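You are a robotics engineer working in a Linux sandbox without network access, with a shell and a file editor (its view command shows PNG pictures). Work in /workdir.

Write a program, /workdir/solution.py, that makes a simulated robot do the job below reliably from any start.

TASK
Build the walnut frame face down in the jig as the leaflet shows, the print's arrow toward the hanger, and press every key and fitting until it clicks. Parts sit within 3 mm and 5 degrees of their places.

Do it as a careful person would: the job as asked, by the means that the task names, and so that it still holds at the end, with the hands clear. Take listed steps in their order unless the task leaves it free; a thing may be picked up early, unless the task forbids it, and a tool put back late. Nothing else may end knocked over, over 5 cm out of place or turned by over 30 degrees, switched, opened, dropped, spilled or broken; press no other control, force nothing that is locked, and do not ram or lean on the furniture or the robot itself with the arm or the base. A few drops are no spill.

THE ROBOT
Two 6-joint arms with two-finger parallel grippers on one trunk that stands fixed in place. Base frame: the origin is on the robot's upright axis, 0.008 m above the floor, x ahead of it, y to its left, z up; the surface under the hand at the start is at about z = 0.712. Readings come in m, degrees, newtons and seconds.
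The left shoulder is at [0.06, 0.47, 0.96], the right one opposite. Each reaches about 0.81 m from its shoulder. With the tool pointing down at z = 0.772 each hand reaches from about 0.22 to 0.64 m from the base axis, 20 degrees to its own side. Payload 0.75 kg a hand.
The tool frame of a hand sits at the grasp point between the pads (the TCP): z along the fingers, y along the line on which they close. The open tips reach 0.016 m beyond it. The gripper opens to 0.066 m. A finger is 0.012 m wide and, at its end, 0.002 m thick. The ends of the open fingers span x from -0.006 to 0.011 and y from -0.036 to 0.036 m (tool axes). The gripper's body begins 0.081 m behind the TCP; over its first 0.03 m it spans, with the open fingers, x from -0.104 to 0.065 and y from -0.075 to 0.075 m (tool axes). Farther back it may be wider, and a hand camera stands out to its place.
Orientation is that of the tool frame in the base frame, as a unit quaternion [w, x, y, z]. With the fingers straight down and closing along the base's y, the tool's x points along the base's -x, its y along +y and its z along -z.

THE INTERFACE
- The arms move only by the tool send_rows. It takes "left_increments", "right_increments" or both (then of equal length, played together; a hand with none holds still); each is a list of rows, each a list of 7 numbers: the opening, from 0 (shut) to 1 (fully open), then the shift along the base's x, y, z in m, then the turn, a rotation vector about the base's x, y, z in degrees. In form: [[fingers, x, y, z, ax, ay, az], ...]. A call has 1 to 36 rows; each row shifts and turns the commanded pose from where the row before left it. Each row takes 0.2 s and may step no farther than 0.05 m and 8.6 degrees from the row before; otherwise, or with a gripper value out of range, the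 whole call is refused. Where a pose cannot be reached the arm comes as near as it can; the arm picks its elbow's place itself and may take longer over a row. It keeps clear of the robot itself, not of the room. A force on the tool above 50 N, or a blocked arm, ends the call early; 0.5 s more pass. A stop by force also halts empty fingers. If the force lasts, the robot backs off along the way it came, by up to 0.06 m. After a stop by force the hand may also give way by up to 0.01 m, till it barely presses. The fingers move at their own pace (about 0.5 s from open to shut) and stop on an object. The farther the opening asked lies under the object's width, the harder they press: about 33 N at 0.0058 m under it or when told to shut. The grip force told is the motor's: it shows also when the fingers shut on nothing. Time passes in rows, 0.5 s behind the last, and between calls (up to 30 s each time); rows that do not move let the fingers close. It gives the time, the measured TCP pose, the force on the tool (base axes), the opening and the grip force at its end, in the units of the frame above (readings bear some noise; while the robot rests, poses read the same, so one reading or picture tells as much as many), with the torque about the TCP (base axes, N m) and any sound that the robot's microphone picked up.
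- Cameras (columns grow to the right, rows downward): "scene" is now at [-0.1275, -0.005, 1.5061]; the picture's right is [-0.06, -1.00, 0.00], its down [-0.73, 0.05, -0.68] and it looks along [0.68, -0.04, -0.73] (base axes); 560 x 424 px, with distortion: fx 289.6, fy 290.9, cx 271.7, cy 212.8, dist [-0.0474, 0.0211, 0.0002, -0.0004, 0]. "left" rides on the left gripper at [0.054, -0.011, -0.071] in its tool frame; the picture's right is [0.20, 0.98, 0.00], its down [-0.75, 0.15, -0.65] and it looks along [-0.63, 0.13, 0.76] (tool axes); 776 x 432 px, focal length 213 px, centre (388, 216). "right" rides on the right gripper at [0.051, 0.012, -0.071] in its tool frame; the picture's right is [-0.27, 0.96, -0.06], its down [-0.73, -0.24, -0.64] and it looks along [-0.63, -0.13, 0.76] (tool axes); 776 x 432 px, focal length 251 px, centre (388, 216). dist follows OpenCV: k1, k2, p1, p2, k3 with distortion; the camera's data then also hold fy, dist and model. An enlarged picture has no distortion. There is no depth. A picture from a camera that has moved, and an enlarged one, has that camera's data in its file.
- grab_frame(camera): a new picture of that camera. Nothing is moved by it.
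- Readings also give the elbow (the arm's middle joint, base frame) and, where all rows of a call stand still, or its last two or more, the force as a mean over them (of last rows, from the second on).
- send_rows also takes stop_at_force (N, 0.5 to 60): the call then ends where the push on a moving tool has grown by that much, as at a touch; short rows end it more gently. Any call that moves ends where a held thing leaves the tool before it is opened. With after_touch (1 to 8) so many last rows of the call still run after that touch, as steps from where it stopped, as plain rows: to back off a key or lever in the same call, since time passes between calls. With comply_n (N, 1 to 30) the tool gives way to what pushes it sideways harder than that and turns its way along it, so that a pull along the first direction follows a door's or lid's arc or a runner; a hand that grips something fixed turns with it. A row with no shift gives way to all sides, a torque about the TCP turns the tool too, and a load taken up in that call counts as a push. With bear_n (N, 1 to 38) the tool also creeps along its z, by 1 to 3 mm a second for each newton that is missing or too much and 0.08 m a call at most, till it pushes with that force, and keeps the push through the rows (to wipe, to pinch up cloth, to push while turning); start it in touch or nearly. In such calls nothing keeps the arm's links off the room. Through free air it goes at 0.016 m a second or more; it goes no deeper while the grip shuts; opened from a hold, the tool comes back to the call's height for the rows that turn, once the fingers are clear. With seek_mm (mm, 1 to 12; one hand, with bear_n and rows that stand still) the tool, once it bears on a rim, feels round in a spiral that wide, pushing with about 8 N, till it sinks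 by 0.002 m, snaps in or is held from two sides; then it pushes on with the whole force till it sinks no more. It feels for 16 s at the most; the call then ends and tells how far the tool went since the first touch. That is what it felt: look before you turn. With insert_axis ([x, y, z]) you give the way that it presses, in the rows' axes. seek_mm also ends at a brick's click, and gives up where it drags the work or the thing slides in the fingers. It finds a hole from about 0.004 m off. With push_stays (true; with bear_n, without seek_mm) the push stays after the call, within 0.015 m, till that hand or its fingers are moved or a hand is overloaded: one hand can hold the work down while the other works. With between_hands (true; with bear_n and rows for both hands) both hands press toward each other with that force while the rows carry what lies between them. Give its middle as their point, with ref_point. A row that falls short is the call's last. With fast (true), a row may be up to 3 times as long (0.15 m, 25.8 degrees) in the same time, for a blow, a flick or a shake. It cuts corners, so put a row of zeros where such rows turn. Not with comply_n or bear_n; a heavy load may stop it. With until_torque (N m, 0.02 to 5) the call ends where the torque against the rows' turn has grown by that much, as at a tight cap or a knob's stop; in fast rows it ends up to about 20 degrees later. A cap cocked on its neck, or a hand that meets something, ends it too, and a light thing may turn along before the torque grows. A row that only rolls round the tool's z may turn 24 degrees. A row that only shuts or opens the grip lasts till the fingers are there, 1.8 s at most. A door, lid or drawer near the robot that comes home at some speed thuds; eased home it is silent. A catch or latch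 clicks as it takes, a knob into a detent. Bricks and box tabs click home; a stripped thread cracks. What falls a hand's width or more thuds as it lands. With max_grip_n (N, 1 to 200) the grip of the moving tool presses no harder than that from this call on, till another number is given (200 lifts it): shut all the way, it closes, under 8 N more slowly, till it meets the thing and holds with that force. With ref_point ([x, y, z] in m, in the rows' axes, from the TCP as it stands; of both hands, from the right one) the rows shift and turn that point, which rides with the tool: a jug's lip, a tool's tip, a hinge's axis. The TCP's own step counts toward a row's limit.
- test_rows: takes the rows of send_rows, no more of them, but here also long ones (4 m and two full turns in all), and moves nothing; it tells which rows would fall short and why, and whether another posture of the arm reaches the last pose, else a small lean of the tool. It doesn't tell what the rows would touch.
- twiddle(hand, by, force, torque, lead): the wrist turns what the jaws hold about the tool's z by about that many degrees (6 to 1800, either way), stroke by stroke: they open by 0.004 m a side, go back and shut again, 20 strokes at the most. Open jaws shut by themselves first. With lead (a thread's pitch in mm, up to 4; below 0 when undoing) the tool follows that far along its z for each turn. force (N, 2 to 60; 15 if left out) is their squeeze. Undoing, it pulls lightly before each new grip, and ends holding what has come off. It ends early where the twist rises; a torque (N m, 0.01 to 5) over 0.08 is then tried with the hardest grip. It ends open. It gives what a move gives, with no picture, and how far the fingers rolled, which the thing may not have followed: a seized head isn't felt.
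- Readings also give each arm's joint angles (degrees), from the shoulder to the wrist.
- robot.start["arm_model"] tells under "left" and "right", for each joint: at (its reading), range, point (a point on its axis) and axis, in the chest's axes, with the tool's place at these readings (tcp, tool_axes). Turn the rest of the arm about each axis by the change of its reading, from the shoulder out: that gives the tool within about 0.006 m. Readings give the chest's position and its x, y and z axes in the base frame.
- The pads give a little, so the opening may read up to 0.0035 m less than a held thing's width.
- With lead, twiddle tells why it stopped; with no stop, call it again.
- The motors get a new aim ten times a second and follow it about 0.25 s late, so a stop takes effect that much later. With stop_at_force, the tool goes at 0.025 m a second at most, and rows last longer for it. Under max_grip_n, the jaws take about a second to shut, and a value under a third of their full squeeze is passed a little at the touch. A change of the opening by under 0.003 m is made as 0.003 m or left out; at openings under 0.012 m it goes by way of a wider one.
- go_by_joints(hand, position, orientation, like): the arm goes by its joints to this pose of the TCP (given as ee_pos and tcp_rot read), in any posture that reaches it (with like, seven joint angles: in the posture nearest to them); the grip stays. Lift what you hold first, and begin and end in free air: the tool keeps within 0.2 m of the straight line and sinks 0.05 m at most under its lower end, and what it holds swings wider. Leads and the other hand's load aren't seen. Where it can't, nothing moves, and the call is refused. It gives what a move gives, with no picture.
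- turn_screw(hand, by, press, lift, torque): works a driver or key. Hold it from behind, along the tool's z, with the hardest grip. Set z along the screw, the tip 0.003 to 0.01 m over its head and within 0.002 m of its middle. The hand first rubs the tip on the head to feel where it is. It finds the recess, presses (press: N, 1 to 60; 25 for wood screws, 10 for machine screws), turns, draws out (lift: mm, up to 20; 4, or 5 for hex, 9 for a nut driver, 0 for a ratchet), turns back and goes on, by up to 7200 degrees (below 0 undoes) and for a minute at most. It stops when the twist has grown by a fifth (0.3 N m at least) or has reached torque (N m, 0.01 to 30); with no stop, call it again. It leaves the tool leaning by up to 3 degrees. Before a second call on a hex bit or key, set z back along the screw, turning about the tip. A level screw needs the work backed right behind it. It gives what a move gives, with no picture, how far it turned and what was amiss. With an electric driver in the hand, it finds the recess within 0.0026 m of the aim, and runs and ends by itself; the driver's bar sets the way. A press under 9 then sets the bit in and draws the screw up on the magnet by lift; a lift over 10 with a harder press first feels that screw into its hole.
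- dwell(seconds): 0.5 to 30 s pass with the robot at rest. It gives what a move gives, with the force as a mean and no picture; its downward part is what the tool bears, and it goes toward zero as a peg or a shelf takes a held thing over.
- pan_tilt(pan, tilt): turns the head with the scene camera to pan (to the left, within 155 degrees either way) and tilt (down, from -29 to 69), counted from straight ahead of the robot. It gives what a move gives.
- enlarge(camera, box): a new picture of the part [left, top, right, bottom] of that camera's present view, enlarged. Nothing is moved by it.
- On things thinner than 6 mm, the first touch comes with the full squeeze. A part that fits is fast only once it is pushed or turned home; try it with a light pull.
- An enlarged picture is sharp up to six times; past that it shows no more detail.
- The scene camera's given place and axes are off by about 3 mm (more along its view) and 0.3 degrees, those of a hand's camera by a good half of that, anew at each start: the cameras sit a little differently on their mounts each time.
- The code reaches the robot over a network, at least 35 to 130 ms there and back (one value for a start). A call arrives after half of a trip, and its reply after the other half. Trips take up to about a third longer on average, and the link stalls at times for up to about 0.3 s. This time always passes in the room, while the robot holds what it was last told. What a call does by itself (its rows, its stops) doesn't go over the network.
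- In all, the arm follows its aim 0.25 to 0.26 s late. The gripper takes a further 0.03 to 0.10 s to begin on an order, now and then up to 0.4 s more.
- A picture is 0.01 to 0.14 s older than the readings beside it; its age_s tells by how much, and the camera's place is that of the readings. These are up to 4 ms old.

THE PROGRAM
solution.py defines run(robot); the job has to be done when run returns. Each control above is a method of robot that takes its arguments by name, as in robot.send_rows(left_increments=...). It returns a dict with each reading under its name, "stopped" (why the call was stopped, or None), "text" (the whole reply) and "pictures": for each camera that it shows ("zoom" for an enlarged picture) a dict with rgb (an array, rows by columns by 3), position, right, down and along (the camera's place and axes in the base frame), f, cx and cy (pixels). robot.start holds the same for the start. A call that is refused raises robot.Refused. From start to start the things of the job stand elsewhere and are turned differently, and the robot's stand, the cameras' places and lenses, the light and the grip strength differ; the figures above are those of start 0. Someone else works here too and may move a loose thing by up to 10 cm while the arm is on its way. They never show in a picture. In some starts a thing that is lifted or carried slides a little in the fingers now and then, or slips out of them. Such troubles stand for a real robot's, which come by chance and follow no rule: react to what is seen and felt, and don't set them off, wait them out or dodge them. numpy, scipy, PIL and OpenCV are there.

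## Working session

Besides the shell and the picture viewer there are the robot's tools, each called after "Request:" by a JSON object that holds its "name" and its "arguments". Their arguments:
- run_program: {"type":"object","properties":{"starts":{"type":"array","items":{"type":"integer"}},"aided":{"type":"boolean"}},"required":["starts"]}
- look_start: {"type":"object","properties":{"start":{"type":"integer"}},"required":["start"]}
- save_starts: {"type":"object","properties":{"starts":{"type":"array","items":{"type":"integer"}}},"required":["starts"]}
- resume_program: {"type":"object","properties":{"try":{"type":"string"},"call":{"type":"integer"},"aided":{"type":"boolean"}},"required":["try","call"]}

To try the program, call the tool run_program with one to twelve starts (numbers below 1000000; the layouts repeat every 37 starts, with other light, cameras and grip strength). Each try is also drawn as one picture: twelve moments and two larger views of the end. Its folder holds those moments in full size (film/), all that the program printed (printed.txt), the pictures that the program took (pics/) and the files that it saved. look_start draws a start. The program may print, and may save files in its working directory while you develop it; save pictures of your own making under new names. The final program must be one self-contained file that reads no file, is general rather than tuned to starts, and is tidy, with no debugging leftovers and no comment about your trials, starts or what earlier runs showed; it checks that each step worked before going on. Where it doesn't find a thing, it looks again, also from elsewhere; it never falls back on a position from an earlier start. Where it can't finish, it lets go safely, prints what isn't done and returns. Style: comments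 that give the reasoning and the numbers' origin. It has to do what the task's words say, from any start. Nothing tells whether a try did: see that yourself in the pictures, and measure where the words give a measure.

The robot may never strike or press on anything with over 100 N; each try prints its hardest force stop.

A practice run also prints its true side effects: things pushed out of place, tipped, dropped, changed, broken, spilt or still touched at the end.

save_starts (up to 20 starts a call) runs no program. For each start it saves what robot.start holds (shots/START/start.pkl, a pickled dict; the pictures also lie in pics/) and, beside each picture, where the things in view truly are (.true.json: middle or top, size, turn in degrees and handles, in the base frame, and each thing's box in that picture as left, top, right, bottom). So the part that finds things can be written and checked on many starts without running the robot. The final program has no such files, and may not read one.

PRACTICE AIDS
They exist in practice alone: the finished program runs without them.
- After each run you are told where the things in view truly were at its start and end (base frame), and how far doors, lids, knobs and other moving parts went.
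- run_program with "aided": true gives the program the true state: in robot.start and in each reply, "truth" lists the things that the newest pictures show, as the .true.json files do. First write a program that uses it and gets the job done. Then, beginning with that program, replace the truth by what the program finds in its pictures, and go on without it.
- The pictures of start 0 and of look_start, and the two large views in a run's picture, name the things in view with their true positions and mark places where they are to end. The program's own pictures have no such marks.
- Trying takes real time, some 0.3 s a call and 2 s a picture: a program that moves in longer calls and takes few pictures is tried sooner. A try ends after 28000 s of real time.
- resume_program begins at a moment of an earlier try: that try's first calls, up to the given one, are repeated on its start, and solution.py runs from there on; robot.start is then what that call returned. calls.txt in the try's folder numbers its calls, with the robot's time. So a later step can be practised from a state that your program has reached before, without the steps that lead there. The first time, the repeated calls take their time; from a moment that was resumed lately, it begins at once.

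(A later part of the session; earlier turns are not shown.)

```bash
cd /workdir && cat src/50_arm.py
```

```text
# ---------------------------------------------------------------------------------------------
# One arm. Paths are planned by the joints and sent as rows of the commanded pose.
# ---------------------------------------------------------------------------------------------

WIDEST = 0.066
DOWN = np.diag([-1.0, 1, -1])
TIP = np.array([3.85, 0, 16]) * MM      # the middle of the fingertips' edges, in the tool frame


class Trouble(Exception):
    """A step did not work; the message says what was seen or felt."""


class Link:
    """Passes calls to the robot and keeps the newest readings."""

    def __init__(self, robot):
        self.robot, self.readings, self.clicks = robot, robot.start, 0

    def call(self, name, **arguments):
        try:
            reply = getattr(self.robot, name)(**arguments)
        except self.robot.Refused as refusal:
            raise Trouble(f"{name} was refused: {refusal}") from refusal
        if "left_ee_pos" in reply:
            self.readings = reply
        return reply

    def picture(self, camera, box=None):
        if box is None:
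            return self.call("grab_frame", camera=camera)["pictures"][camera]
        return self.call("enlarge", camera=camera, box=[int(round(b)) for b in box])["pictures"]["zoom"]


class Arm:
    # Friction stops each joint short of its command by this much, whichever way it turns, and
    # its load holds it off by the sag. Both were read from the joints in slow moves.
    PLAY = np.radians([0.13, 1.1, 0.32, 0.25, 0.25, 0.25])
    SAG = np.radians([0, 1.5, 0.37, 0, 0, 0])
    STIFFNESS = np.array([4.3, 4.3, 4.3, 2.5, 2.5, 2.5]) / DEG      # N m for each radian held off the command

    def __init__(self, link, bench, side):
        start = link.robot.start
        self.link, self.bench, self.side, self.sign = link, bench, side, 1 if side == "left" else -1
        self.nominal = self.chain = Chain(start, side)      # as the motors tell it, and as it truly is
        self.trim = np.eye(4)                               # what a look has added at this posture
        self.shoulder = self.nominal.points[1]
        self.lens = start["pictures"][side]
        self.mount = inv(read_pose(start, side)) @ camera_pose(self.lens)
        self.command, self.samples = self.joints - self.SAG, 0
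        self.opening = WIDEST
        self.held = None

    def reading(self, name):
        return np.array(self.link.readings[f"{self.side}_{name}"])

    @property
    def width(self):
        return float(self.reading("grip_width"))

    @property
    def joints(self):
        """The joint readings, refined to agree with the tool's pose, which is told more finely."""
        rough = np.radians(self.reading("joint angles"))[JOINTS]
        fine = self.nominal.solve(read_pose(self.link.readings, self.side), rough)
        return rough if fine is None or np.abs(fine - rough).max() > 1.5 * DEG else fine

    @property
    def pose(self):
        return self.trim @ self.chain.tool(self.joints)

    # ----- planning

    def allowed(self, q):
        """Within the joints' ranges, with elbow and wrist bent enough for rows to steer them."""
        margin = np.radians([5, 2, 12, 8, 8, 4])
        return q is not None and (q > self.chain.low + margin).all() and (q < self.chain.high - margin).all() and q[4] > 12 * DEG

    def reach(self, T):
        """The joint angles, elbow up and wrist bent downward, that put the tool at T, or None."""
        out = apply(T, -0.2 * EZ) - self.chain.points[1]        # the wrist lies 0.2 m behind the TCP
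        if not 0.17 < norm(out[:2]) < norm(out) + 1e-9 < 0.606:
            return None
        azimuth, fold = math.atan2(out[1], out[0]), math.acos(norm(out) / 0.606)
        rise = math.asin(out[2] / norm(out))
        # Upper arm and forearm are equally long; the upper arm rises at 78.8 degrees at reading 0.
        q = np.array([-self.sign * azimuth, 78.8 * DEG - rise - fold, 11.2 * DEG + 2 * fold, 0, 0, 0])
        _, _, axes = self.chain.links(q)
        ahead = -self.sign * axes[3]
        q[4] = math.acos(np.clip(ahead @ T[:3, 2], -1, 1))
        q[3] = math.atan2(cross(axes[4], cross(ahead, T[:3, 2])) @ axes[3], axes[4] @ cross(ahead, T[:3, 2]))
        q[5] = -self.sign * yaw_of(inv(self.chain.tool(q)) @ T)
        q = self.chain.solve(T, q)
        if q is not None:
            q[5] = wrap(q[5])
        return q if self.allowed(q) else None

    def within_reach(self, T):
        """T, drawn in toward the shoulder as far as needed."""
        inward = unit((self.shoulder - T[:3, 3]) * (1, 1, 0))
        for pull in np.arange(0, 0.3, 0.015):
            if self.reach(shift(inward * pull) @ T) is not None:
                return shift(inward * pull) @ T
        raise Trouble(f"a pose is out of the {self.side} arm's reach")

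    def room(self, q, skip=()):
        """The room around the hand, its load and the forearm at these joint angles."""
        T, joints, _ = self.chain.links(q)
        movers = [hand_at(T, max(self.opening, self.width))] + ([self.held.at(T @ self.held.T)] if self.held else [])
        return min(self.bench.room(movers, skip), self.forearm_room(joints))

    def forearm_room(self, joints):
        points = np.linspace(joints[2], joints[4], 12)      # its axis; it is 0.04 m in radius at most
        return min((b.distance(points, 0.07).min() for b in self.bench.bodies), default=0.07) - 0.04

    def line(self, T, q=None, step=0.015):
        """Joint angles along the straight way to T, from q or from where the arm is."""
        q = self.joints if q is None else q
        start = self.chain.tool(q)
        change = difference(inv(self.trim) @ T, start)
        path = []
        for share in np.linspace(0, 1, 2 + int(max(norm(change[:3]) / step, norm(change[3:]) / (7 * DEG))))[1:]:
            q = self.chain.solve(nudged(start, share * change), q)
            if q is None or (q < self.chain.low).any() or (q > self.chain.high).any():
                raise Trouble(f"a straight move is out of the {self.side} arm's reach")
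            path.append(q)
        return path

    def is_clear(self, path, margin):
        for a, b in zip(path, path[1:]):
            count = 2 + int(np.abs(b - a) @ (0.7, 0.7, 0.45, 0.25, 0.25, 0.12) / 0.035)     # lever arms in m
            if any(self.room(q) < margin for q in np.linspace(a, b, count)[1:]):
                return False
        return True

    def route(self, T):
        """Up, across and down to T, as low as leaves 2 cm of room on the way across."""
        here, goal = self.joints, self.reach(T)
        if goal is None:
            raise Trouble(f"a pose is out of the {self.side} arm's reach")

        def climb(q, height, pull):
            P = self.chain.tool(q)
            rise = max(0.02, self.bench.table + height - P[2, 3])
            path = [q]
            for up, inward in ((rise / 2, 0), (rise, 0)) + ((rise, pull),) * (pull > 0):
                way = EZ * up + unit((self.shoulder - P[:3, 3]) * (1, 1, 0)) * inward
                path += self.line(self.within_reach(shift(way) @ P), path[-1], 0.038)
            return path

        for pull, height in itertools.product((0, 0.12), np.arange(0.06, 0.43, 0.04)):
            try:
                up, down = climb(here, height, pull), climb(goal, height, pull)
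            except Trouble:
                continue
            if self.is_clear([up[-1], down[-1]], 0.02) and all(self.is_clear(p, min(0.006, self.room(p[0]) - MM)) for p in (up, down)):
                return up[1:] + down[::-1]
        raise Trouble(f"the {self.side} arm has no clear way")

    # ----- moving

    def rows(self, commands, step):
        """Rows that take the command through these joint angles, by straight lines in joint space."""
        rows, T = [], self.nominal.tool(self.command)
        for goal in commands:
            start = self.command
            speed = np.array([self.nominal.jacobian(q)[1] @ (goal - start) for q in np.linspace(start, goal, 5)])
            n = 1 + int(max(norm(speed[:, :3]).max() / step, norm(speed[:, 3:]).max() / (8.2 * DEG)))
            for q in np.linspace(start, goal, n + 1)[1:]:
                T, before = self.nominal.tool(q), T
                change = difference(T, before)
                rows.append([self.opening / WIDEST, *change[:3].tolist(), *(change[3:] / DEG).tolist()])
            self.command = goal
        return rows

    def still(self, count):
        return [[self.opening / WIDEST, 0, 0, 0, 0, 0, 0]] * count

    def send(self, rows, **options):
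        for first in range(0, len(rows), 36):
            reply = self.link.call("send_rows", **{self.side + "_increments": rows[first:first + 36]}, **options)
            if reply["stopped"]:
                break
        return reply

    def follow(self, path, push=None, step=0.04):
        """Move the joints through path, leading each by its play so that it comes to rest on the goal.
        With push (N, base axes) the tool is taken to be in touch with something, and bears on it so."""
        before, command, commands = self.joints, self.command, []
        load = 0 if push is None else self.jacobian(TIP)[:3].T @ push / self.STIFFNESS
        for goal in path:
            # A joint that is within 0.2 mm of its goal is best left well inside its play.
            way = np.sign(goal - before) * (np.abs(goal - before) > np.radians([0.02, 0.02, 0.03, 0.06, 0.06, 0.3]))
            way[1] = way[1] or (0.75 if push is None else 1)
            lead = way * self.PLAY - self.SAG + load
            if np.abs(before + lead - command).max() > DEG:
                commands.append(command + 0.9 * (before + lead - command))      # first take up the play
            command, before = goal + lead, goal
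            commands.append(command)
        rows = self.rows(commands, step)
        reply = self.send(rows + self.still(1))
        if reply["stopped"] or "out of reach" in reply["text"]:
            self.command, self.samples = self.joints - self.SAG, 0
            raise Trouble(f"the {self.side} arm was stopped: {reply['stopped'] or 'out of reach'}")
        if push is None:
            # What is missed is partly jitter, and partly stays at this posture: take the mean over the moves.
            self.samples = 1 if len(rows) > 8 else self.samples + 1
            missed = np.clip(before - self.joints, -4 * DEG, 4 * DEG) * (1, way[1] == 1, 1, 1, 1, 1)
            self.command = self.command - missed / min(self.samples + 0.3, 3)
        return reply

    def travel(self, T):
        self.trim = np.eye(4)
        self.follow(self.route(T))

    def straight(self, T, push=None, step=0.015):
        return self.follow(self.line(T, step=step), push)

    def jacobian(self, point):
        here, J = self.chain.jacobian(self.joints)
        J[:3] += cross(J[3:].T, here[:3, :3] @ point).T
        return J

    def miss(self, T, point):
        """How far a point of the tool frame is from where the pose T would put it."""
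        return difference(T @ shift(point), self.pose @ shift(point))

    def small_step(self, twist, point):
        """The joints' turns for a small move, which gives up some tilt and height rather than cross the shoulder's play."""
        W = 1 / np.diag(spread(0.2, 0.6, 0.6, 0.25))
        A, b = np.r_[self.jacobian(point) * W[:, None], np.eye(6) / (1.5 * DEG)], np.r_[W * twist, np.zeros(6)]
        step = np.linalg.lstsq(A, b)[0]
        if step[1] < 0 or twist[2] >= 0:
            step = np.insert(np.linalg.lstsq(np.delete(A, 1, 1), b)[0], 1, 0)
        return step

    def lower_to(self, T, point=TIP, within=1.5 * MM, tries=2):
        """Come down on T through free air; returns what is still missed."""
        self.straight(T)
        for _ in range(tries):
            miss = self.miss(T, point)
            if norm(miss[:2]) < within and miss[2] > -1.5 * MM:
                break
            self.follow([self.joints + self.small_step(miss, point)])
        return self.miss(T, point)

    def rub(self, offsets, force, point=TIP):
        """Bear down with this force and slide through these level offsets from where the tool is."""
        q = self.joints
        return self.follow([q + self.small_step(np.r_[offset[:2], 0, 0, 0, 0], point) for offset in offsets], -force * EZ)

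    def rise(self, height):
        self.straight(self.within_reach(shift(height * EZ) @ self.pose))

    def park(self):
        """Beside the bench, out of the scene camera's view and of the other arm's way."""
        T = pose(tool_axes(self.sign * 30, 0), (0.25, self.sign * 0.58, 1.02))
        if norm(self.pose[:3, 3] - T[:3, 3]) > 0.07:
            self.travel(T)

    def grip(self, opening, **options):
        self.opening = float(np.clip(opening, 0, WIDEST))
        self.send(self.still(3), **options)
        return self.width

    # ----- seeing

    def look(self, at=None, radius=0.03):
        """A picture by the hand's camera: all of its view, or enlarged about a point."""
        box = None
        if at is not None:
            whole = View(self.lens, self.pose, self.mount)
            ring = whole.project(at + radius * np.r_[np.eye(3), -np.eye(3)])
            half = whole.size * np.clip((np.ptp(ring, axis=0) / whole.size).max(), 0.2, 1) / 2
            middle = np.clip((ring.min(0) + ring.max(0)) / 2, half, whole.size - half)
            box = np.r_[middle - half, middle + half]
        return View(self.link.picture(self.side, box), self.pose, self.mount, self.side)

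    def riders(self):
        """What moves with the camera and shows in its pictures: the fingers, then any load."""
        return [Body("fingers", finger_shape(self.width), np.eye(4), self.side)] + ([self.held] if self.held else [])


def hand_at(T, opening):
    return Body("hand", hand_shape(round(opening, 3)), T)


def tool_axes(heading, lean, roll=0.0, sway=0.0):
    """Fingers down, leaning so that they point toward heading, swayed to its left and rolled (degrees)."""
    return rot(EZ * heading * DEG) @ rot(EX * sway * DEG) @ rot(-EY * lean * DEG) @ DOWN @ rot(EZ * roll * DEG)
```

```bash
cd /workdir && cat src/60_bench.py src/70_calibration.py
```

```text
# ---------------------------------------------------------------------------------------------
# The bench: what is known of it, and how things are found on it.
# ---------------------------------------------------------------------------------------------

LOOSE = {"long": 2, "short": 2, "hanger": 1, "key": 4, "button": 4, "buffer": 2}
SHEETS = ["pane", "mount", "print", "backing"]      # in the order of the leaflet's steps 4 to 7
ROUND = ("button", "buffer")
# How each material differs from the table's top, which cancels a camera's gain and colour cast:
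# the ranges of log brightness, red - green and yellow - blue.
RANGES = {"table": ((-0.75, 0.3), (-0.06, 0.06), (-0.09, 0.09)),
          "ply": ((-0.15, 0.8), (0.15, 0.48), (0.2, 0.58)),
          "walnut": ((-0.85, 0.1), (0.22, 0.68), (0.08, 0.55)),
          "brass": ((-1.2, 1.0), (0.03, 0.65), (0.52, 2.5)),
          "black": ((-2.5, -0.45), (-0.02, 0.24), (-0.2, 0.12)),
          "white": ((0.15, 1.3), (-0.02, 0.24), (-0.2, 0.12))}
# For each kind: its material, and the height (mm) and outline by which it is sought from above.
STAMPS = {"jig": ("ply", DIM["plate_z"], box((-120, 120), (-145, 145), (0,))[[0, 1, 3, 2], :2]),
          "leaflet": ("white", 0, [(0, -210), (12, -210), (12, 210), (0, 210)]),
          "long": ("walnut", 24, [(-114, 0), (114, 0), (90, 24), (-90, 24)]),
          "short": ("walnut", 24, [(-89, 0), (89, 0), (65, 24), (-65, 24)]),
          "hanger": ("brass", 9, [(-22, -6), (22, -6), (22, 6), (-22, 6)]),
          "key": ("brass", 7, lathe([(8, 0)])[:, :2]),
          "button": ("black", 6, lathe([(13, 0)])[:, :2]),
          "buffer": ("white", 12, lathe([(7, 0)])[:, :2])}
ENOUGH = {"buffer": 0.45}       # the share of edges that must show; a buffer's shaded side is as dull as the table


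class Chart:
    """A view redrawn from straight above, true for things at one height."""

    def __init__(self, view, middle, half, z, cell=1.5 * MM):
        self.cell = cell
        x, y = np.meshgrid(*[np.arange(m - h, m + h, cell) for m, h in zip(middle, half)])
        self.points = np.dstack([x, y, np.full_like(x, z)])
        uv = np.clip(view.project(self.points), -1, 9999)
        self.seen = view.inside(uv)
        self.looks = opponent(cv2.blur(view.sample(uv), (3, 3)))

    def like(self, material, table):
        low, high = np.array(RANGES[material]).T
        step = (self.looks - table) / (0.36, 1, 1)
        return (((step > low) & (step < high)).all(-1) & self.seen).astype(np.float32)

    def matches(self, likeness, outline, yaws, count):
        """Where the outline is filled and a band around it is not: (score, x, y, yaw), best first."""
        r = int(norm(outline).max() / self.cell) + 6
        best, turned = np.full(likeness.shape, -1.0), np.zeros(likeness.shape)
        for yaw in yaws:
            inside = np.zeros((2 * r + 1, 2 * r + 1), np.float32)
            corners = outline @ rot(EZ * yaw)[:2, :2].T / self.cell + r
            cv2.fillPoly(inside, [np.round(corners * 16).astype(np.int32)], 1, shift=4)
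            band = cv2.dilate(inside, np.ones((9, 9))) - cv2.dilate(inside, np.ones((3, 3)))
            score = cv2.filter2D(likeness, -1, inside / inside.sum() - 0.6 * band / band.sum(), borderType=cv2.BORDER_CONSTANT)
            turned[score > best] = yaw
            best = np.maximum(best, score)
        out = []
        while len(out) < count and best.max() > 0.25:
            at = np.unravel_index(best.argmax(), best.shape)
            out.append((best[at], *self.points[at][:2], turned[at]))
            cv2.circle(best, (int(at[1]), int(at[0])), int(0.013 / self.cell), -1, -1)
        return out


class Bench:
    def __init__(self):
        self.scale, self.table = 1.0, 0.72      # both only a first guess, until the arms have measured them
        self.bodies = []
        self.jig = self.rack = None
        # The robot's own deck, with the margin that the arms keep from it.
        self.platform = Body("platform", Shape([Solid(box((0, 0.205), (-0.65, 0.65), (0.7, 0.855)), "unknown")], 0.01), np.eye(4))

    def make(self, kind, T):
        return Body(kind, make_shape(kind, self.scale), T)

    def of(self, *kinds):
        return [b for b in self.bodies if b.kind in kinds]

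    def mm(self, *values):
        """Kit millimetres in metres."""
        return np.array(values, float).squeeze() * self.scale * MM

    def room(self, movers, skip=()):
        """The least room between these bodies and the bench or anything on it."""
        gaps = [apply(m.T, m.shape.corners)[:, 2].min() - self.table for m in movers]
        return min(gaps + [m.gap(b) for m in movers for b in self.bodies + [self.platform] if b not in skip])

    def rescale(self, factor):
        """Make everything larger about the jig's middle."""
        origin = self.jig.T[:3, 3].copy()
        self.scale *= factor
        self.table = origin[2] + factor * (self.table - origin[2])
        for body in self.of("jig", "rack", *LOOSE, *SHEETS):
            body.T = shift((factor - 1) * (body.T[:3, 3] - origin)) @ body.T
            body.shape = make_shape(body.kind, self.scale)

    def table_look(self, view, others=()):
        """The colour of the bare table in this view."""
        chart = Chart(view, (0.47, 0), (0.22, 0.45), self.table, 0.01)
        bare = chart.seen.ravel() & (view.cast(self.bodies + list(others), view.project(chart.points.reshape(-1, 3)))[1] == TABLE)
        return np.median(chart.looks.reshape(-1, 3)[bare if bare.sum() > 10 else slice(None)], 0)

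    def settle(self, view, body, reach, others=(), yaws=(0,), free=spread(4, 0.3, 0, 8)):
        """Fit a body that lies within reach of its pose, trying these further yaws; returns the match."""
        bodies = [b for b in self.bodies if b is not body] + [body, *others]
        middle, T0, tries = body.middle, body.T, []
        pixels = view.f / norm(middle - view.camera[:3, 3])
        for yaw in yaws:
            body.T = shift(middle) @ turn(EZ * yaw * DEG) @ shift(-middle) @ T0
            move, score = slide(view, [Edges(view, body, bodies if others else [body])], reach * pixels, max(1, round(pixels * 0.7 * MM)))
            tries.append((score, shift(view.on_plane(view.project(middle) + move, middle[2]) - middle) @ body.T))
        results = []
        for _, body.T in sorted(tries, key=lambda t: -t[0])[:3]:
            share, count = fit([view], bodies, [body], [([body], free)], (max(5, pixels * 4 * MM), max(3, pixels * 1.2 * MM), 3))[body]
            results.append((share * count / (count + 3), body.T))
        match, body.T = max(results, key=lambda r: r[0])
        return match

    def overlaps(self, body):
        points = apply(body.T, np.r_[body.shape.points, [s.centre for s in body.shape.solids]])
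        return any(b is not body and b.distance(points).min() < -2.5 * MM for b in self.bodies)

    def seek(self, view, kind, count, middle=(0.5, 0), half=(0.32, 0.58), others=(), free=spread(4, 0.3, 0, 8)):
        """Add up to count parts of a kind that show in the view and are not known yet; returns them."""
        material, height, outline = STAMPS[kind]
        chart = Chart(view, middle, half, self.table + self.mm(height))
        likeness = chart.like(material, self.table_look(view, others))
        stamp_yaws = {"long": range(0, 360, 4), "short": range(0, 360, 4), "hanger": range(0, 180, 10)}.get(kind, (0,))
        fit_yaws = range(0, 180, 15) if kind == "key" else (0,) if kind in ROUND else (0, 180)
        scored = []
        for _, x, y, yaw in chart.matches(likeness, self.mm(*outline), np.radians(stamp_yaws), 60):
            body = self.make(kind, flat(x, y, self.table, yaw))
            hidden = view.cast([b for b in self.bodies if b.kind != "pane"] + list(others), view.project([body.middle]))[0][0] < 9
            if not hidden and not any(s > 0.85 and b.distance([body.middle])[0] < 3 * MM for s, b in scored):
                scored.append((self.settle(view, body, 7 * MM, others, fit_yaws, free), body))
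        found = []
        for score, body in sorted(scored, key=lambda s: -s[0]):
            if score > ENOUGH.get(kind, 0.6) and len(found) < count and not self.overlaps(body):
                self.bodies.append(body)
                found.append(body)
        return found

    def survey(self, view):
        """Find the jig, the leaflet, the rack with its sheets, and the loose parts in the scene's picture."""
        table = self.table_look(view)

        def stamp(kind, middle, half, yaws):
            material, height, outline = STAMPS[kind]
            chart = Chart(view, middle, half, self.table + height * MM, 3 * MM)
            found = chart.matches(chart.like(material, table), np.array(outline) * MM, np.radians(yaws), 1)
            if not found:
                raise Trouble(f"the {kind} was not seen")
            return flat(*found[0][1:3], self.table + height * MM, found[0][3])

        self.jig = self.make("jig", stamp("jig", (0.5, 0), (0.3, 0.4), range(-30, 31, 3)))
        if fit([view], [self.jig], [self.jig], [([self.jig], spread(30, 50, 0, 3))], (30, 15, 6, 3))[self.jig][0] < 0.6:
            raise Trouble("the jig's edges were not seen")
        # One picture can't tell a larger jig from a nearer one: set it on the table and scale it.
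        eye, seen = view.camera[:3, 3], self.jig.T[:3, 3]
        self.scale = (eye[2] - self.table) / (eye[2] - seen[2] + DIM["plate_z"] * MM)
        self.jig = self.make("jig", pose(self.jig.T[:3, :3], eye + (seen - eye) * self.scale))
        # The leaflet is an A3 board that leans back by 30 degrees.
        wedge = np.r_[box((0, 0.15), (-0.21, 0.21), (0,)), box((0.15,), (-0.21, 0.21), (0.26,))]
        leaflet = stamp("leaflet", apply(self.jig.T, 0.2 * EX), (0.12, 0.35), range(-21, 22))
        self.bodies = [self.jig, Body("leaflet", Shape([Solid(wedge, "white")], 0.01), leaflet)]
        self.find_rack(view, table)
        self.find_dispenser(view, table)
        for kind, count in LOOSE.items():
            self.seek(view, kind, count)

    def sheet_in_slot(self, kind, slot):
        """A sheet on its long edge, leaning back by 3 degrees; the backing's studs face the robot."""
        toward = -1 if kind == "backing" else 1
        foot = self.mm((slot - 1.5) * DIM["slot"] - 3.3, 0, DIM["rack_z"])
        upright = pose(np.c_[EZ, -toward * EY, toward * EX], self.mm(-1.5 * toward, 0, DIM["sheet_x"]))
        return self.make(kind, self.rack.T @ pose(rot(EY * 3 * DEG), foot) @ upright)

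    def find_rack(self, view, table):
        """The rack is found by its front rail, which stands clear, and then fitted together with its sheets."""
        chart = Chart(view, (0.5, 0), (0.3, 0.55), self.table + self.mm(12), 3 * MM)
        likeness = chart.like("ply", table) * (self.jig.distance(chart.points.reshape(-1, 3)) > 0.015).reshape(chart.seen.shape)
        tries = []
        for _, x, y, yaw in chart.matches(likeness, self.mm((-8, -75), (8, -75), (8, 75), (-8, 75)), [yaw_of(self.jig.T)], 6):
            self.rack = self.make("rack", flat(x, y, self.table, yaw) @ shift(self.mm(70, 0, 0)))
            group = [self.rack] + [self.sheet_in_slot(kind, slot) for slot, kind in enumerate(SHEETS)]
            move, middle = slide(view, [Edges(view, b, group) for b in group], 30)[0], self.rack.middle
            for body in group:
                body.T = shift(view.on_plane(view.project(middle) + move, middle[2]) - middle) @ body.T
            match = fit([view], self.bodies + group, group, [(group, spread(5, 0.5, 0, 1))], (10, 4, 3))
            tries.append((np.mean([share for share, _ in match.values()]), group))
        match, group = max(tries, key=lambda t: t[0], default=(0, None))
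        if match < 0.5:
            raise Trouble("the rack with its four sheets was not seen")
        self.rack = group[0]
        self.bodies += group

    def find_dispenser(self, view, table):
        """The blue-grey label dispenser to the left of the kit becomes a block to keep away from."""
        chart = Chart(view, (0.5, 0.56), (0.18, 0.18), self.table, 4 * MM)
        bright, red, yellow = np.moveaxis(chart.looks - table, 2, 0)
        dark = (bright < 0) & (red - yellow > 0.05) & (chart.like("walnut", table) == 0) & chart.seen
        count, labels, stats, _ = cv2.connectedComponentsWithStats(cv2.morphologyEx(dark.astype(np.uint8), cv2.MORPH_OPEN, np.ones((9, 9))))
        if count > 1:
            spots = chart.points[labels == 1 + stats[1:, cv2.CC_STAT_AREA].argmax()]
            foot = spots[spots[:, 1] < spots[:, 1].min() + 0.03]
            block = box((foot[:, 0].min(), foot[:, 0].max()), foot[:, 1].min() + np.array([0.005, 0.12]), (0, 0.085))
            self.bodies.append(Body("dispenser", Shape([Solid(block, "unknown")], 0.01), shift(self.table * EZ)))

    def sides(self):
        """Where the mouldings belong, going round: far, left, near, right."""
        return [self.jig.T @ turn(EZ * k * 90 * DEG) @ flat(self.mm(DIM["long" if k % 2 else "short"] / 2), 0, 0, 90 * DEG) for k in range(4)]


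# ---------------------------------------------------------------------------------------------
# Calibration. The motors' readings are off by degrees, so each arm first looks at the jig from
# several postures; the errors that explain these pictures are then built into its chain.
# ---------------------------------------------------------------------------------------------

# Short of the jig's middle and above it (m); the tool's lean, roll and sway (degrees); the opening (m).
# The first ones keep well away, since the hand may still be 5 cm from where it is read.
POSTURES = [(0.06, 0.2, 5, 0, 0, 0.066), (0.1, 0.18, 10, -60, 0, 0.05), (0.22, 0.1, 5, 100, 0, 0.066),
            (0.03, 0.08, 20, 75, 20, 0.025), (-0.02, 0.09, 30, 150, 0, 0.04), (0.08, 0.06, 5, 0, 0, 0.03),
            (0.03, 0.08, 20, -75, -20, 0.025), (0, 0.1, 25, -140, 0, 0.05), (0.2, 0.07, 0, -100, 0, 0.066)]
# How far each error of Chain.bent is expected to go.
LEEWAY = np.r_[np.radians([3, 1, 1, 4, 4, 4]), [12 * MM] * 3, [0.5 * DEG] * 3, [0.7 * MM] * 2, [0.5 * MM] * 3, [0.25 * DEG] * 3]


class Sighting:
    """One picture of the jig, and the tool's pose that it gives."""

    def __init__(self, arm):
        self.arm, self.q, self.view, self.fingers = arm, arm.joints, arm.look(), arm.riders()[0]

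    def match(self, search=False):
        bench, view = self.arm.bench, self.view
        view.T, view.mount = self.arm.chain.tool(self.q), self.arm.mount
        bodies = bench.bodies + [self.fingers]
        if search:
            aim_camera(view, bodies, [bench.jig] + bench.of("long", "short"), 60, (-7, -3.5, 0, 3.5, 7), (0.92, 1, 1.08))
        free = spread(15, 15, 4, 4)
        share, count = fit([view], bodies, [bench.jig], [([view], free)], (12, 8, 5, 3) if search else (8, 4, 3))[bench.jig]
        self.good = share > 0.68 and count > 100
        # On top of the picture's own doubt, the gears' backlash leaves 0.6 mm and 0.15 degrees.
        doubt = free @ np.linalg.inv(fit.information) @ free + spread(0.6, 0.6, 0.15, 0.15) ** 2
        self.weight = np.linalg.cholesky(np.linalg.inv(doubt)).T
        self.share = share
        return self.good

    def scaled(self, factor):
        return shift((factor - 1) * (self.view.camera[:3, 3] - self.arm.bench.jig.T[:3, 3])) @ self.view.T


class Calibration:
    def __init__(self, bench, arms):
        self.bench, self.arms, self.sightings = bench, arms, []
        self.first_scale, self.errors = bench.scale, np.zeros((2, 20))

    def run(self):
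        for arm in self.arms:
            for posture in POSTURES:
                self.sight(arm, *posture)
            arm.opening = WIDEST
            arm.park()
            self.seat_camera(arm)
        for _ in range(2):
            for sighting in self.sightings:
                sighting.match()
            self.solve()
        for arm in self.arms:
            if sum(s.good for s in self.sightings if s.arm is arm) < 5:
                raise Trouble(f"the {arm.side} camera did not show the jig often enough")

    def sight(self, arm, short, height, lean, roll, sway, opening):
        middle = self.bench.jig.T[:3, 3]
        out = unit((middle - arm.shoulder) * (1, 1, 0))
        short = min(short, (middle - arm.shoulder) @ out - 0.3)
        T = arm.within_reach(pose(tool_axes(math.atan2(out[1], out[0]) / DEG, lean, roll, sway), middle - short * out + height * EZ))
        while arm.room(arm.reach(T)) < 0.028:
            T = arm.within_reach(shift(0.02 * EZ) @ T)
        trusted = sum(s.good for s in self.sightings if s.arm is arm)
        if trusted < 2 and height < 0.15:
            T = arm.within_reach(shift(0.12 * EZ) @ T)
        arm.opening = opening
        arm.travel(T)
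        sighting = Sighting(arm)
        self.sightings.append(sighting)
        if (trusted > 2 and sighting.match()) or sighting.match(search=True):
            self.solve()

    def seat_camera(self, arm):
        """The fingers show where the camera truly sits on the hand."""
        offsets = []
        for s in self.sightings:
            if s.arm is arm:
                probe = Body("fingers", s.fingers.shape, np.eye(4), arm.side)
                if fit([s.view], [probe], [probe], [([probe], spread(2, 2))], (12, 6, 3))[probe][0] > 0.5:
                    offsets.append(probe.T[:3, 3])
        if not offsets:
            raise Trouble(f"the {arm.side} camera did not show the fingers")
        self.offsets = offsets
        arm.mount = shift(-np.median(offsets, 0)) @ arm.mount

    def solve(self):
        """Both arms' errors and the kit's scale, which the arms' known lengths give."""
        good = [s for s in self.sightings if s.good]

        def misfit(x):
            chains = {arm: arm.nominal.bent(e * LEEWAY) for arm, e in zip(self.arms, x[1:].reshape(2, 20))}
            factor = (1 + 0.015 * x[0]) * self.first_scale / self.bench.scale
            misses = np.array([s.weight @ difference(s.scaled(factor), chains[s.arm].tool(s.q)) for s in good])
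            return np.r_[(misses / (1 + (norm(misses)[:, None] / 5) ** 2) ** 0.25).ravel(), x]     # wild ones count less

        x = least_squares(misfit, np.r_[(self.bench.scale / self.first_scale - 1) / 0.015, self.errors.ravel()],
                          diff_step=None, ftol=1e-4, max_nfev=15).x
        factor = (1 + 0.015 * x[0]) * self.first_scale / self.bench.scale
        for s in self.sightings:
            s.view.T = s.scaled(factor)
        self.bench.rescale(factor)
        self.errors = x[1:].reshape(2, 20)
        for arm, errors in zip(self.arms, self.errors):
            arm.chain = arm.nominal.bent(errors * LEEWAY)
```

```bash
cd /workdir && cat src/75_grasps.py src/80_job.py exp/hook.py exp/e9.py
```

```text
# ---------------------------------------------------------------------------------------------
# Grasps. The jig lies at the edge of both arms' reach, so the tool has to lean there, and a part
# must be taken with the lean that it will be set down with. The fingers always close level.
# ---------------------------------------------------------------------------------------------

# For each kind: the turns (degrees) that leave it the same; the twist that closing fingers take out;
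# the places along it (mm); and the ways to span it: heading, width, the fingertips' y and z, and a cost.
MOULDING = ((0,), 8, (0, 25, -25, 45, -45), [(h, *span) for h in (0, 180) for span in ((30, 15, 6.5, 0), (24, 12, 17, 2))])
HOLDS = {"long": MOULDING, "short": MOULDING,
         "key": ((0, 180), 18, (0,), ((0, 8.8, 0, 8.5, 0), (90, 13.6, 0, 8.5, 1.5))),
         "hanger": ((0,), 15, (0,), [(h, 44 if h % 180 else 12, 0, 5, h % 180 / 60) for h in (0, 90, 180, 270)]),
         "button": (range(0, 360, 15), 0, (0,), ((0, 24, 0, 5, 0),)),
         "buffer": (range(0, 360, 15), 0, (0,), ((0, 16, 0, 5, 0),))}
LEANS = (-40, -34, -27, -19, -10, 0, 10, 19, 27, 34, 40, 46)      # below 0, the camera is on the upper side


class Grasp:
    def __init__(self, bench, span, lean, along):
        heading, width, y, z, cost = span
        R = tool_axes(heading, lean)
        self.T, self.width = pose(R, bench.mm(along, y, z) - R @ TIP), bench.mm(width)      # the tool in the part's frame
        self.cost = cost + ((lean + 4) / 25) ** 2 + (along / 35) ** 2
        self.label = heading, lean, along, z


def grasps_of(bench, kind):
    _, _, places, spans = HOLDS[kind]
    return [Grasp(bench, *choice) for choice in itertools.product(spans, LEANS, places)]


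class Stance:
    """An arm's tool at the pose T, in a grasp of a part that is then at place."""

    def __init__(self, arm, grasp, part, place, T, cost):
        self.arm, self.grasp, self.part, self.place, self.T = arm, grasp, part, place, T
        # A stretched arm is soft and steers badly; at 0.606 m from the shoulder, the wrist is at its end.
        stretch = math.dist(T[:3, 3] - 0.2 * T[:3, 2], arm.chain.points[1])
        self.cost = cost + grasp.cost + (max(0, stretch - 0.52) / 0.037) ** 2 if stretch < 0.598 else math.inf

    def play(self):
        """How far each finger can stand off the part; 0 if the stance is not possible, with 6 mm of reach in hand."""
        arm, q = self.arm, self.arm.reach(self.T)
        if q is None or abs(q[5]) > 160 * DEG or arm.reach(shift(6 * MM * unit(self.T[:3, 3] - arm.shoulder)) @ self.T) is None:
            return 0
        for play in (7 * MM, 3 * MM) if arm.forearm_room(arm.chain.links(q)[1]) > 5 * MM else ():
            hands = (hand_at(shift(h * EZ) @ self.T, self.grasp.width + 2 * play) for h in (0, 0.02))
            if all(arm.bench.room([hand], skip=[self.part]) > 1.5 * MM for hand in hands):
                return play
        return 0


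def stances(arms, grasps, part, places, twists=(0,)):
    """For each arm and grasp, the stances that are within reach, cheapest first. Later places cost more."""
    found = {}
    for arm, grasp in itertools.product(arms, grasps):
        pinch, options = shift(apply(grasp.T, TIP)), []
        for (rank, place), yaw, twist in itertools.product(enumerate(places), HOLDS[part.kind][0], twists):
            there = place @ turn(EZ * yaw * DEG)
            T = there @ pinch @ turn(EZ * twist * DEG) @ inv(pinch) @ grasp.T if twist else there @ grasp.T
            options.append(Stance(arm, grasp, part, there, T, 2 * rank + 3 * bool(twist)))
        found[arm, grasp] = sorted((s for s in options if s.cost < math.inf), key=lambda s: s.cost)
    return found


def best_pair(takes, leaves, limit=math.inf):
    """(cost, stance, stance) for taking and leaving with one arm and grasp; only (limit,) if none costs less."""
    best = (limit,)
    both = [(a, leaves[key]) for key, a in takes.items() if a and leaves[key]]
    for firsts, seconds in sorted(both, key=lambda pair: pair[0][0].cost + pair[1][0].cost):
        a = next((s for s in firsts if s.cost + seconds[0].cost < best[0] and s.play), None)
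        b = a and next((s for s in seconds if s.cost + a.cost < best[0] and s.play), None)
        if b:
            best = min(best, (a.cost + b.cost + (a.play < 5 * MM), a, b), key=lambda pair: pair[0])
    return best


def free_spots(bench, part):
    """Poses at which the part can rest for a while: on the empty jig, or on the table before it."""
    yaws = (0,) if part.kind in ROUND else (45, 135, 0, 90) if part.kind == "key" else range(0, 360, 30)
    spots = [(x, y, -DIM["plate_z"]) for x in (-160, -190) for y in (0, 50, -50, 100, -100)]
    spots += [(x, y, -DIM["plate_z"]) for x in (-120, -60) for y in (210, -210, 280)]
    if part.kind in ("long", "short"):
        spots = [(x, y, 0) for x in (-20, 0) for y in (0, 25, -25)] + spots
    for spot, yaw in itertools.product(spots, yaws):
        T = bench.jig.T @ flat(*bench.mm(*spot), yaw * DEG) @ shift(-part.shape.centre * (1, 1, 0))
        there, lifted = part.at(T), part.at(shift(8 * MM * EZ) @ T)
        on_table = apply(inv(bench.jig.T) @ T, part.shape.corners)[:, 0].min() > -0.225      # its edge is 0.235 m from the jig's middle
        if on_table and lifted.gap(bench.jig) > 7 * MM and all(there.gap(b) > 0.012 for b in bench.bodies if b not in (part, bench.jig)):
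            yield T


def next_leg(arms, part, places):
    """How to take the part and where to carry it: to one of its places, or else to a spot from which another
    grasp or the other arm can. Returns the cost, the stances to take and to leave it, and whether it is then there."""
    bench, twist = arms[0].bench, HOLDS[part.kind][1]
    grasps = grasps_of(bench, part.kind)
    takes, leaves = stances(arms, grasps, part, [part.T], {0, twist, -twist}), stances(arms, grasps, part, places)
    least = [best_pair(s, s)[0] / 2 for s in (takes, leaves)]
    if math.inf in least:
        raise Trouble(f"no hand can {'take' if least[0] == math.inf else 'place'} the {part.kind}")
    best, detour = (*best_pair(takes, leaves), True), 4.0       # the cost of a second grasp
    for spot in free_spots(bench, part):
        if best[0] < sum(least) + detour:
            break
        between = stances(arms, grasps, part, [spot])
        first = best_pair(takes, between, best[0] - detour - least[1])
        second = best_pair(between, leaves, best[0] - detour - first[0]) if first[1:] else ()
        if second[1:]:
            best = (first[0] + second[0] + detour, *first[1:], False)
        detour += 0.05      # the spots come in the order of preference
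    if len(best) < 4:
        raise Trouble(f"no way was found to pass the {part.kind} on")
    return best


# ---------------------------------------------------------------------------------------------
# The job.
# ---------------------------------------------------------------------------------------------

class Worker:
    def __init__(self, robot):
        self.link, self.bench = Link(robot), Bench()
        self.arms = self.left, self.right = [Arm(self.link, self.bench, side) for side in ("left", "right")]

    def overview(self):
        """The whole bench from the head, in eight enlarged tiles, with both arms out of the way."""
        for arm in self.arms:
            arm.park()
        lens = self.link.robot.start["pictures"]["scene"]
        centre, half = np.array([lens["cx"], lens["cy"]]), lens["f"] * np.array([0.2, 0.15])
        middles = [centre + lens["f"] * np.array([u, v]) for v in (-0.12, 0.14) for u in (-0.51, -0.17, 0.17, 0.51)]
        return stitched([self.link.picture("scene", np.r_[m - half, m + half]) for m in middles])

    def prepare(self):
        self.link.call("pan_tilt", pan=0, tilt=52)
        self.bench.survey(self.overview())
        self.calibration = Calibration(self.bench, self.arms)
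        self.calibration.run()

    # ----- finding and taking a part

    def hold_up(self, arm, view, things, doubt=spread(1.2, 1.2, 0.3, 0.3), reaches=(8, 4, 3)):
        """Fit things, given with their doubts, and with them the tool's true pose, which the arm takes over."""
        views = view if isinstance(view, list) else [view]
        bodies = self.bench.bodies + arm.riders()
        free = [(views, doubt)] + [([body], leeway) for body, leeway in things.items()]
        found = fit(views, bodies, [self.bench.jig, *things], free, reaches)
        arm.trim = views[0].T @ inv(arm.chain.tool(arm.joints))
        return found

    def spot(self, arm, part):
        """Look at a part from close by; returns whether it lies about where it was thought to."""
        large = part.kind in ("long", "short")
        view = arm.look() if large else arm.look(part.middle, part.shape.radius + 0.012)
        before = part.T
        match = self.bench.settle(view, part, 8 * MM, arm.riders(), (0, 20, -20) if part.kind == "key" else (0,), spread(4, 0, 0, 8))
        if match > 0.3:
            match = self.hold_up(arm, view, {part: spread(3, 0, 0, 3)})[part][0]
        if match < ENOUGH.get(part.kind, 0.6):
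            part.T = before
        return match >= ENOUGH.get(part.kind, 0.6)

    def find_again(self, part, arm):
        """Find a part that is not where it was: by this hand's camera, or else by the others."""
        if part in self.bench.bodies:
            self.bench.bodies.remove(part)
        found = self.bench.seek(arm.look(), part.kind, 1, arm.pose[:2, 3], (0.25, 0.25), arm.riders()) or self.search(part.kind, 1)
        part.T, part.hand = found[0].T, None
        self.bench.bodies[self.bench.bodies.index(found[0])] = part

    def search(self, kind, count):
        view = self.overview()
        fit([view], self.bench.bodies, [self.bench.jig], [([view], spread(10, 10, 0.5, 0.5))], (20, 8, 3))
        found = self.bench.seek(view, kind, count)
        if len(found) < count:
            raise Trouble(f"a {kind} was not found")
        return found

    def take(self, part, how):
        """Close the fingers on the part; returns False if it is not there any more."""
        part.T = how.place
        arm, relative = how.arm, inv(part.T) @ how.T
        self.other(arm).park()
        arm.opening = min(WIDEST, how.grasp.width + 0.03)
        arm.travel(arm.within_reach(shift(EZ * (part.shape.high[2] + 0.015)) @ how.T))
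        if not self.spot(arm, part):
            return False
        if part.kind in ROUND:
            part.T[:3, :3] = how.place[:3, :3]
        arm.opening = how.grasp.width + 2 * how.play
        goal = part.T @ relative
        arm.straight(shift(EZ * (part.shape.high[2] - apply(relative, TIP)[2] + 8 * MM)) @ goal)
        miss = arm.lower_to(goal)
        if norm(miss[:3]) > 3 * MM:
            raise Trouble(f"the fingers did not get around the {part.kind}")
        width = arm.grip(0)
        if not -5 * MM < width - how.grasp.width < 2 * MM:
            raise Trouble(f"the fingers closed to {width / MM:.0f} mm on the {part.kind}")
        # The fingers have centred and squared the part between them.
        inside = inv(arm.pose) @ part.T
        pinch, across = apply(how.grasp.T, TIP), inside[:3, :3] @ how.grasp.T[:3, 1]
        if part.kind not in ROUND:
            inside = nudged(inside @ shift(pinch), np.r_[0, 0, 0, cross(across * np.sign(across[1]), EY)]) @ shift(-pinch)
        self.bench.bodies.remove(part)
        part.T, part.hand, arm.held = shift(-EY * apply(inside, pinch)[1]) @ inside, arm.side, part
        return True

    def other(self, arm):
        return self.right if arm is self.left else self.left

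    def let_go(self, arm, play=4 * MM):
        part = arm.held
        part.T, part.hand, arm.held = arm.pose @ part.T, None, None
        self.bench.bodies.append(part)
        arm.grip(arm.width + 3 * MM + 2 * play)

    def carry(self, arm, place, height):
        """Bring the load to this height above place."""
        arm.travel(arm.within_reach(shift(height * EZ) @ place @ inv(arm.held.T)))

    def set_down(self, arm, place):
        part = arm.held
        self.carry(arm, place, 0.015)
        arm.straight(place @ inv(part.T), -2 * EZ, 0.008)
        self.let_go(arm)
        part.T = flat(*part.T[:2, 3], place[2, 3], yaw_of(part.T))

    def fetch(self, part, places):
        """Take the part in a grasp in which it can be put at one of its places; returns the arm and that pose."""
        for _ in range(5):
            _, taking, leaving, arrives = next_leg(self.arms, part, places)
            if not self.take(part, taking):
                self.find_again(part, taking.arm)
            elif arrives:
                return taking.arm, leaving.place
            else:
                self.set_down(taking.arm, leaving.place)
        raise Trouble(f"the {part.kind} could not be taken the right way")

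    # ----- step 2: the mouldings

    def lay_moulding(self, part, seat):
        """The stops leave it about 1 mm all round, less than the arm can aim for, so it is rubbed into place."""
        bench = self.bench
        edge = shift(bench.mm(0, DIM["width"], 0))
        rolled = [seat @ edge @ turn(-EX * angle * DEG) @ inv(edge) for angle in (0, 8, 16)]
        arm, place = self.fetch(part, rolled if part.kind == "long" else rolled[:1])
        # A long one comes down inside its place, clear of the stops; a short one outside, clear of the long ones.
        along, aside = seat[:3, 0], seat[:3, 1] * (4 * MM if part.kind == "long" else -2.5 * MM)
        self.carry(arm, shift(aside) @ place, bench.mm(DIM["stop_z" if part.kind == "long" else "height"]) + 0.012)
        self.hold_up(arm, arm.look(), {part: IN_HAND, **{m: spread(0.7, 0, 0, 0.3) for m in self.frame.values()}})
        arm.lower_to(shift(aside + EZ * (bench.mm(DIM["stop_z"]) + 4 * MM)) @ place @ inv(part.T), tries=0)
        if part.kind == "short":
            arm.straight(shift(EZ * bench.mm(DIM["stop_z"] - 2)) @ place @ inv(part.T), -EZ)
        for swing in (0, 3, 4.5, 6):
            goal, point = place @ inv(part.T), apply(part.T, bench.mm(0, 15, 0))
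            if swing:
                miss = arm.miss(goal, point)[:3] + (0.5 * aside if part.kind == "long" else seat[:3, 1] * swing * 0.3 * MM)
                arm.rub([miss + along * k * swing * MM for k in (0.5, 1, 0, -1, 0)], 3, point)
            if arm.miss(goal, point)[2] > -bench.mm(DIM["stop_z"] - 2.5) or (part.kind == "long" and not swing):
                arm.straight(shift(0.5 * aside * (part.kind == "long")) @ goal, -2 * EZ, 0.008)
            self.hold_up(arm, arm.look(), {part: IN_HAND, **{m: spread(0.7, 0, 0, 0.3) for m in self.frame.values()}})
            ends = apply(inv(place) @ arm.pose @ part.T, [part.shape.high * (1, 0, 0), part.shape.high * (-1, 0, 0)])
            note("ends", ends[:, 2] / MM, tw(arm.miss(place @ inv(part.T), point)), arm.reading("force"))
            if ends[:, 2].max() < 6 * MM:
                break
        else:
            raise Trouble("a moulding did not go down between the stops")
        goal = place @ inv(part.T)
        arm.straight(shift(-0.4 * aside * (part.kind == "long")) @ goal, -EZ)
        note("final", tw(arm.miss(goal, point)), arm.reading("force"))
        self.let_go(arm)
        part.T = flat(*part.T[:2, 3], seat[2, 3], yaw_of(part.T))
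        return arm


# How a part may have moved between the fingers: along the tool's x and z, and about its y.
IN_HAND = np.diag([1.5 * MM, 0.3 * MM, 1.5 * MM, 1 * DEG, 2 * DEG, 0.7 * DEG])


# ---- dev only ----
import pickle,time,os,sys,io,traceback
np.set_printoptions(precision=2,suppress=True,linewidth=220)
LOG=[]; T0=time.time(); OUT=open('out.txt','w')
def tw(t): return np.r_[t[:3]/MM,t[3:]/DEG]
def note(*a): print('[%d %ds]'%(len(LOG)+BASE[0],time.time()-T0),*a,file=OUT,flush=True)
BASE=[0]
_call=Link.call
def call(self,name,**kw):
    t=time.time(); r=_call(self,name,**kw)
    LOG.append(dict(n=len(LOG)+1+BASE[0],name=name,kw=kw,real=time.time()-t,r={k:v for k,v in r.items() if k!='pictures'},last={k:v for k,v in self.readings.items() if k not in('pictures','truth')}))
    return r
Link.call=call
_follow=Arm.follow
FOL=[]
def follow(self,path,*a,**k):
    q0=self.joints; _follow(self,path,*a,**k); q=self.joints
    FOL.append(dict(n=len(LOG)+BASE[0],side=self.side,q0=q0,goal=path[-1],prev=path[-2] if len(path)>1 else q0,q=q,err=tw(difference(self.chain.tool(q),self.chain.tool(path[-1])))))
Arm.follow=follow
class P(pickle.Pickler):
    def persistent_id(self,o):
        if isinstance(o,Link): return 'link'
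        if isinstance(o,type) and globals().get(o.__name__) is o and o.__module__==Link.__module__: return 'class:'+o.__name__
def save_state(w,name=None):
    n=len(LOG)+BASE[0]; P(open(name or 'state%d.pkl'%n,'wb')).dump(w); note('state saved',n)
def load_state(robot,d,n):
    link=Link(robot); BASE[0]=n
    class U(pickle.Unpickler):
        def persistent_load(self,i): return link if i=='link' else globals()[i[6:]]
    return U(open('/workdir/runs/%s/state%d.pkl'%(d,n),'rb')).load()
def save_log(robot):
    pickle.dump(LOG,open('log.pkl','wb')); pickle.dump(FOL,open('fol.pkl','wb')); pickle.dump({k:v for k,v in robot.start.items() if k!='pictures'},open('start.pkl','wb'))
SNAP=[0]
def snap(view,bodies,used,text=''):
    im=(255*(view.rgb[...,::-1]/255.)**0.65).astype(np.uint8).copy()
    for b in used:
        e=Edges(view,b,bodies,5)
        if not len(e): continue
        e.measure(3)
        for p,s in zip(e.uv,e.support()): cv2.circle(im,tuple(np.round(p*16).astype(int)),16,(0,255,0) if s>0.3 else (0,0,255),-1,cv2.LINE_AA,4)
    SNAP[0]+=1; cv2.putText(im,'%d %s'%(len(LOG)+BASE[0],text),(3,24),0,0.8,(0,255,255),2); cv2.imwrite('s%04d_%03d.jpg'%(len(LOG)+BASE[0],SNAP[0]),im)
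def run(robot):
    try: go(robot)
    except Exception: note(*[l.strip()[:140] for l in traceback.format_exc().splitlines() if l.startswith("  File") or not l.startswith(" ")][-5:]); print(traceback.format_exc().splitlines()[-1])
    finally: save_log(robot)
_hold=Worker.hold_up
def hold_up(self,arm,view,things,*a,**k):
    V=view if isinstance(view,list) else [view]; T={b:b.T.copy() for b in things}; t0=V[0].T.copy(); f=_hold(self,arm,view,things,*a,**k)
    note(' look',arm.side[0],tw(difference(V[0].T,t0)).round(1),'jig %.2f/%d'%f[self.bench.jig],*['| %s%s %.2f/%d %s'%(b.kind,'*'*(b.hand is not None),*f[b],tw(difference(b.T,T[b])).round(1)[slice(None) if b.hand else [0,1,5]]) for b in things if f[b][1]])
    for v in V: snap(v,self.bench.bodies+arm.riders(),list(f)+arm.riders()[:1])
    return f
Worker.hold_up=hold_up
_lower=Arm.lower_to
def lower_to(self,*a,**k):
    n=len(LOG); m=_lower(self,*a,**k); note(' lower',len(LOG)-n,tw(m).round(1),self.reading('force')); return m
Arm.lower_to=lower_to
_take=Worker.take
def take(self,part,how):
    note('take',part.kind,how.arm.side,how.grasp.label,(part.middle*1e3).round()); r=_take(self,part,how); note(' width %.1f of %.1f'%(how.arm.width/MM,how.grasp.width/MM) if r else 'NOT THERE',how.arm.reading('finger_force')); return r
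Worker.take=take
def truth(robot,w,names):
    out=[]
    for t in w.link.call('grab_frame',camera='scene').get('truth',[]):
        if any(n in t['name'] for n in names): out.append(t); note('  true',t['name'],t['centre'],t['yaw'],t['tilt'])
    return out
def go(robot):
    w=load_state(robot,'013_start3',78); B=w.bench; S=B.sides()
    for i in (3,1):
        part=min([b for b in B.of('short' if i%2 else 'long') if b not in w.frame.values()],key=lambda b:-b.middle[1])
        arm=w.lay_moulding(part,S[i]); note('held at',tw(difference(part.T,S[i]))); w.frame[i]=part
        arm.rise(0.05); w.hold_up(arm,arm.look(),{m:spread(1.5,0,0,0.7) for m in w.frame.values()})
        note('FRAME',*[tw(difference(m.T,S[k]))[[0,1,5]] for k,m in w.frame.items()]); save_state(w)
```

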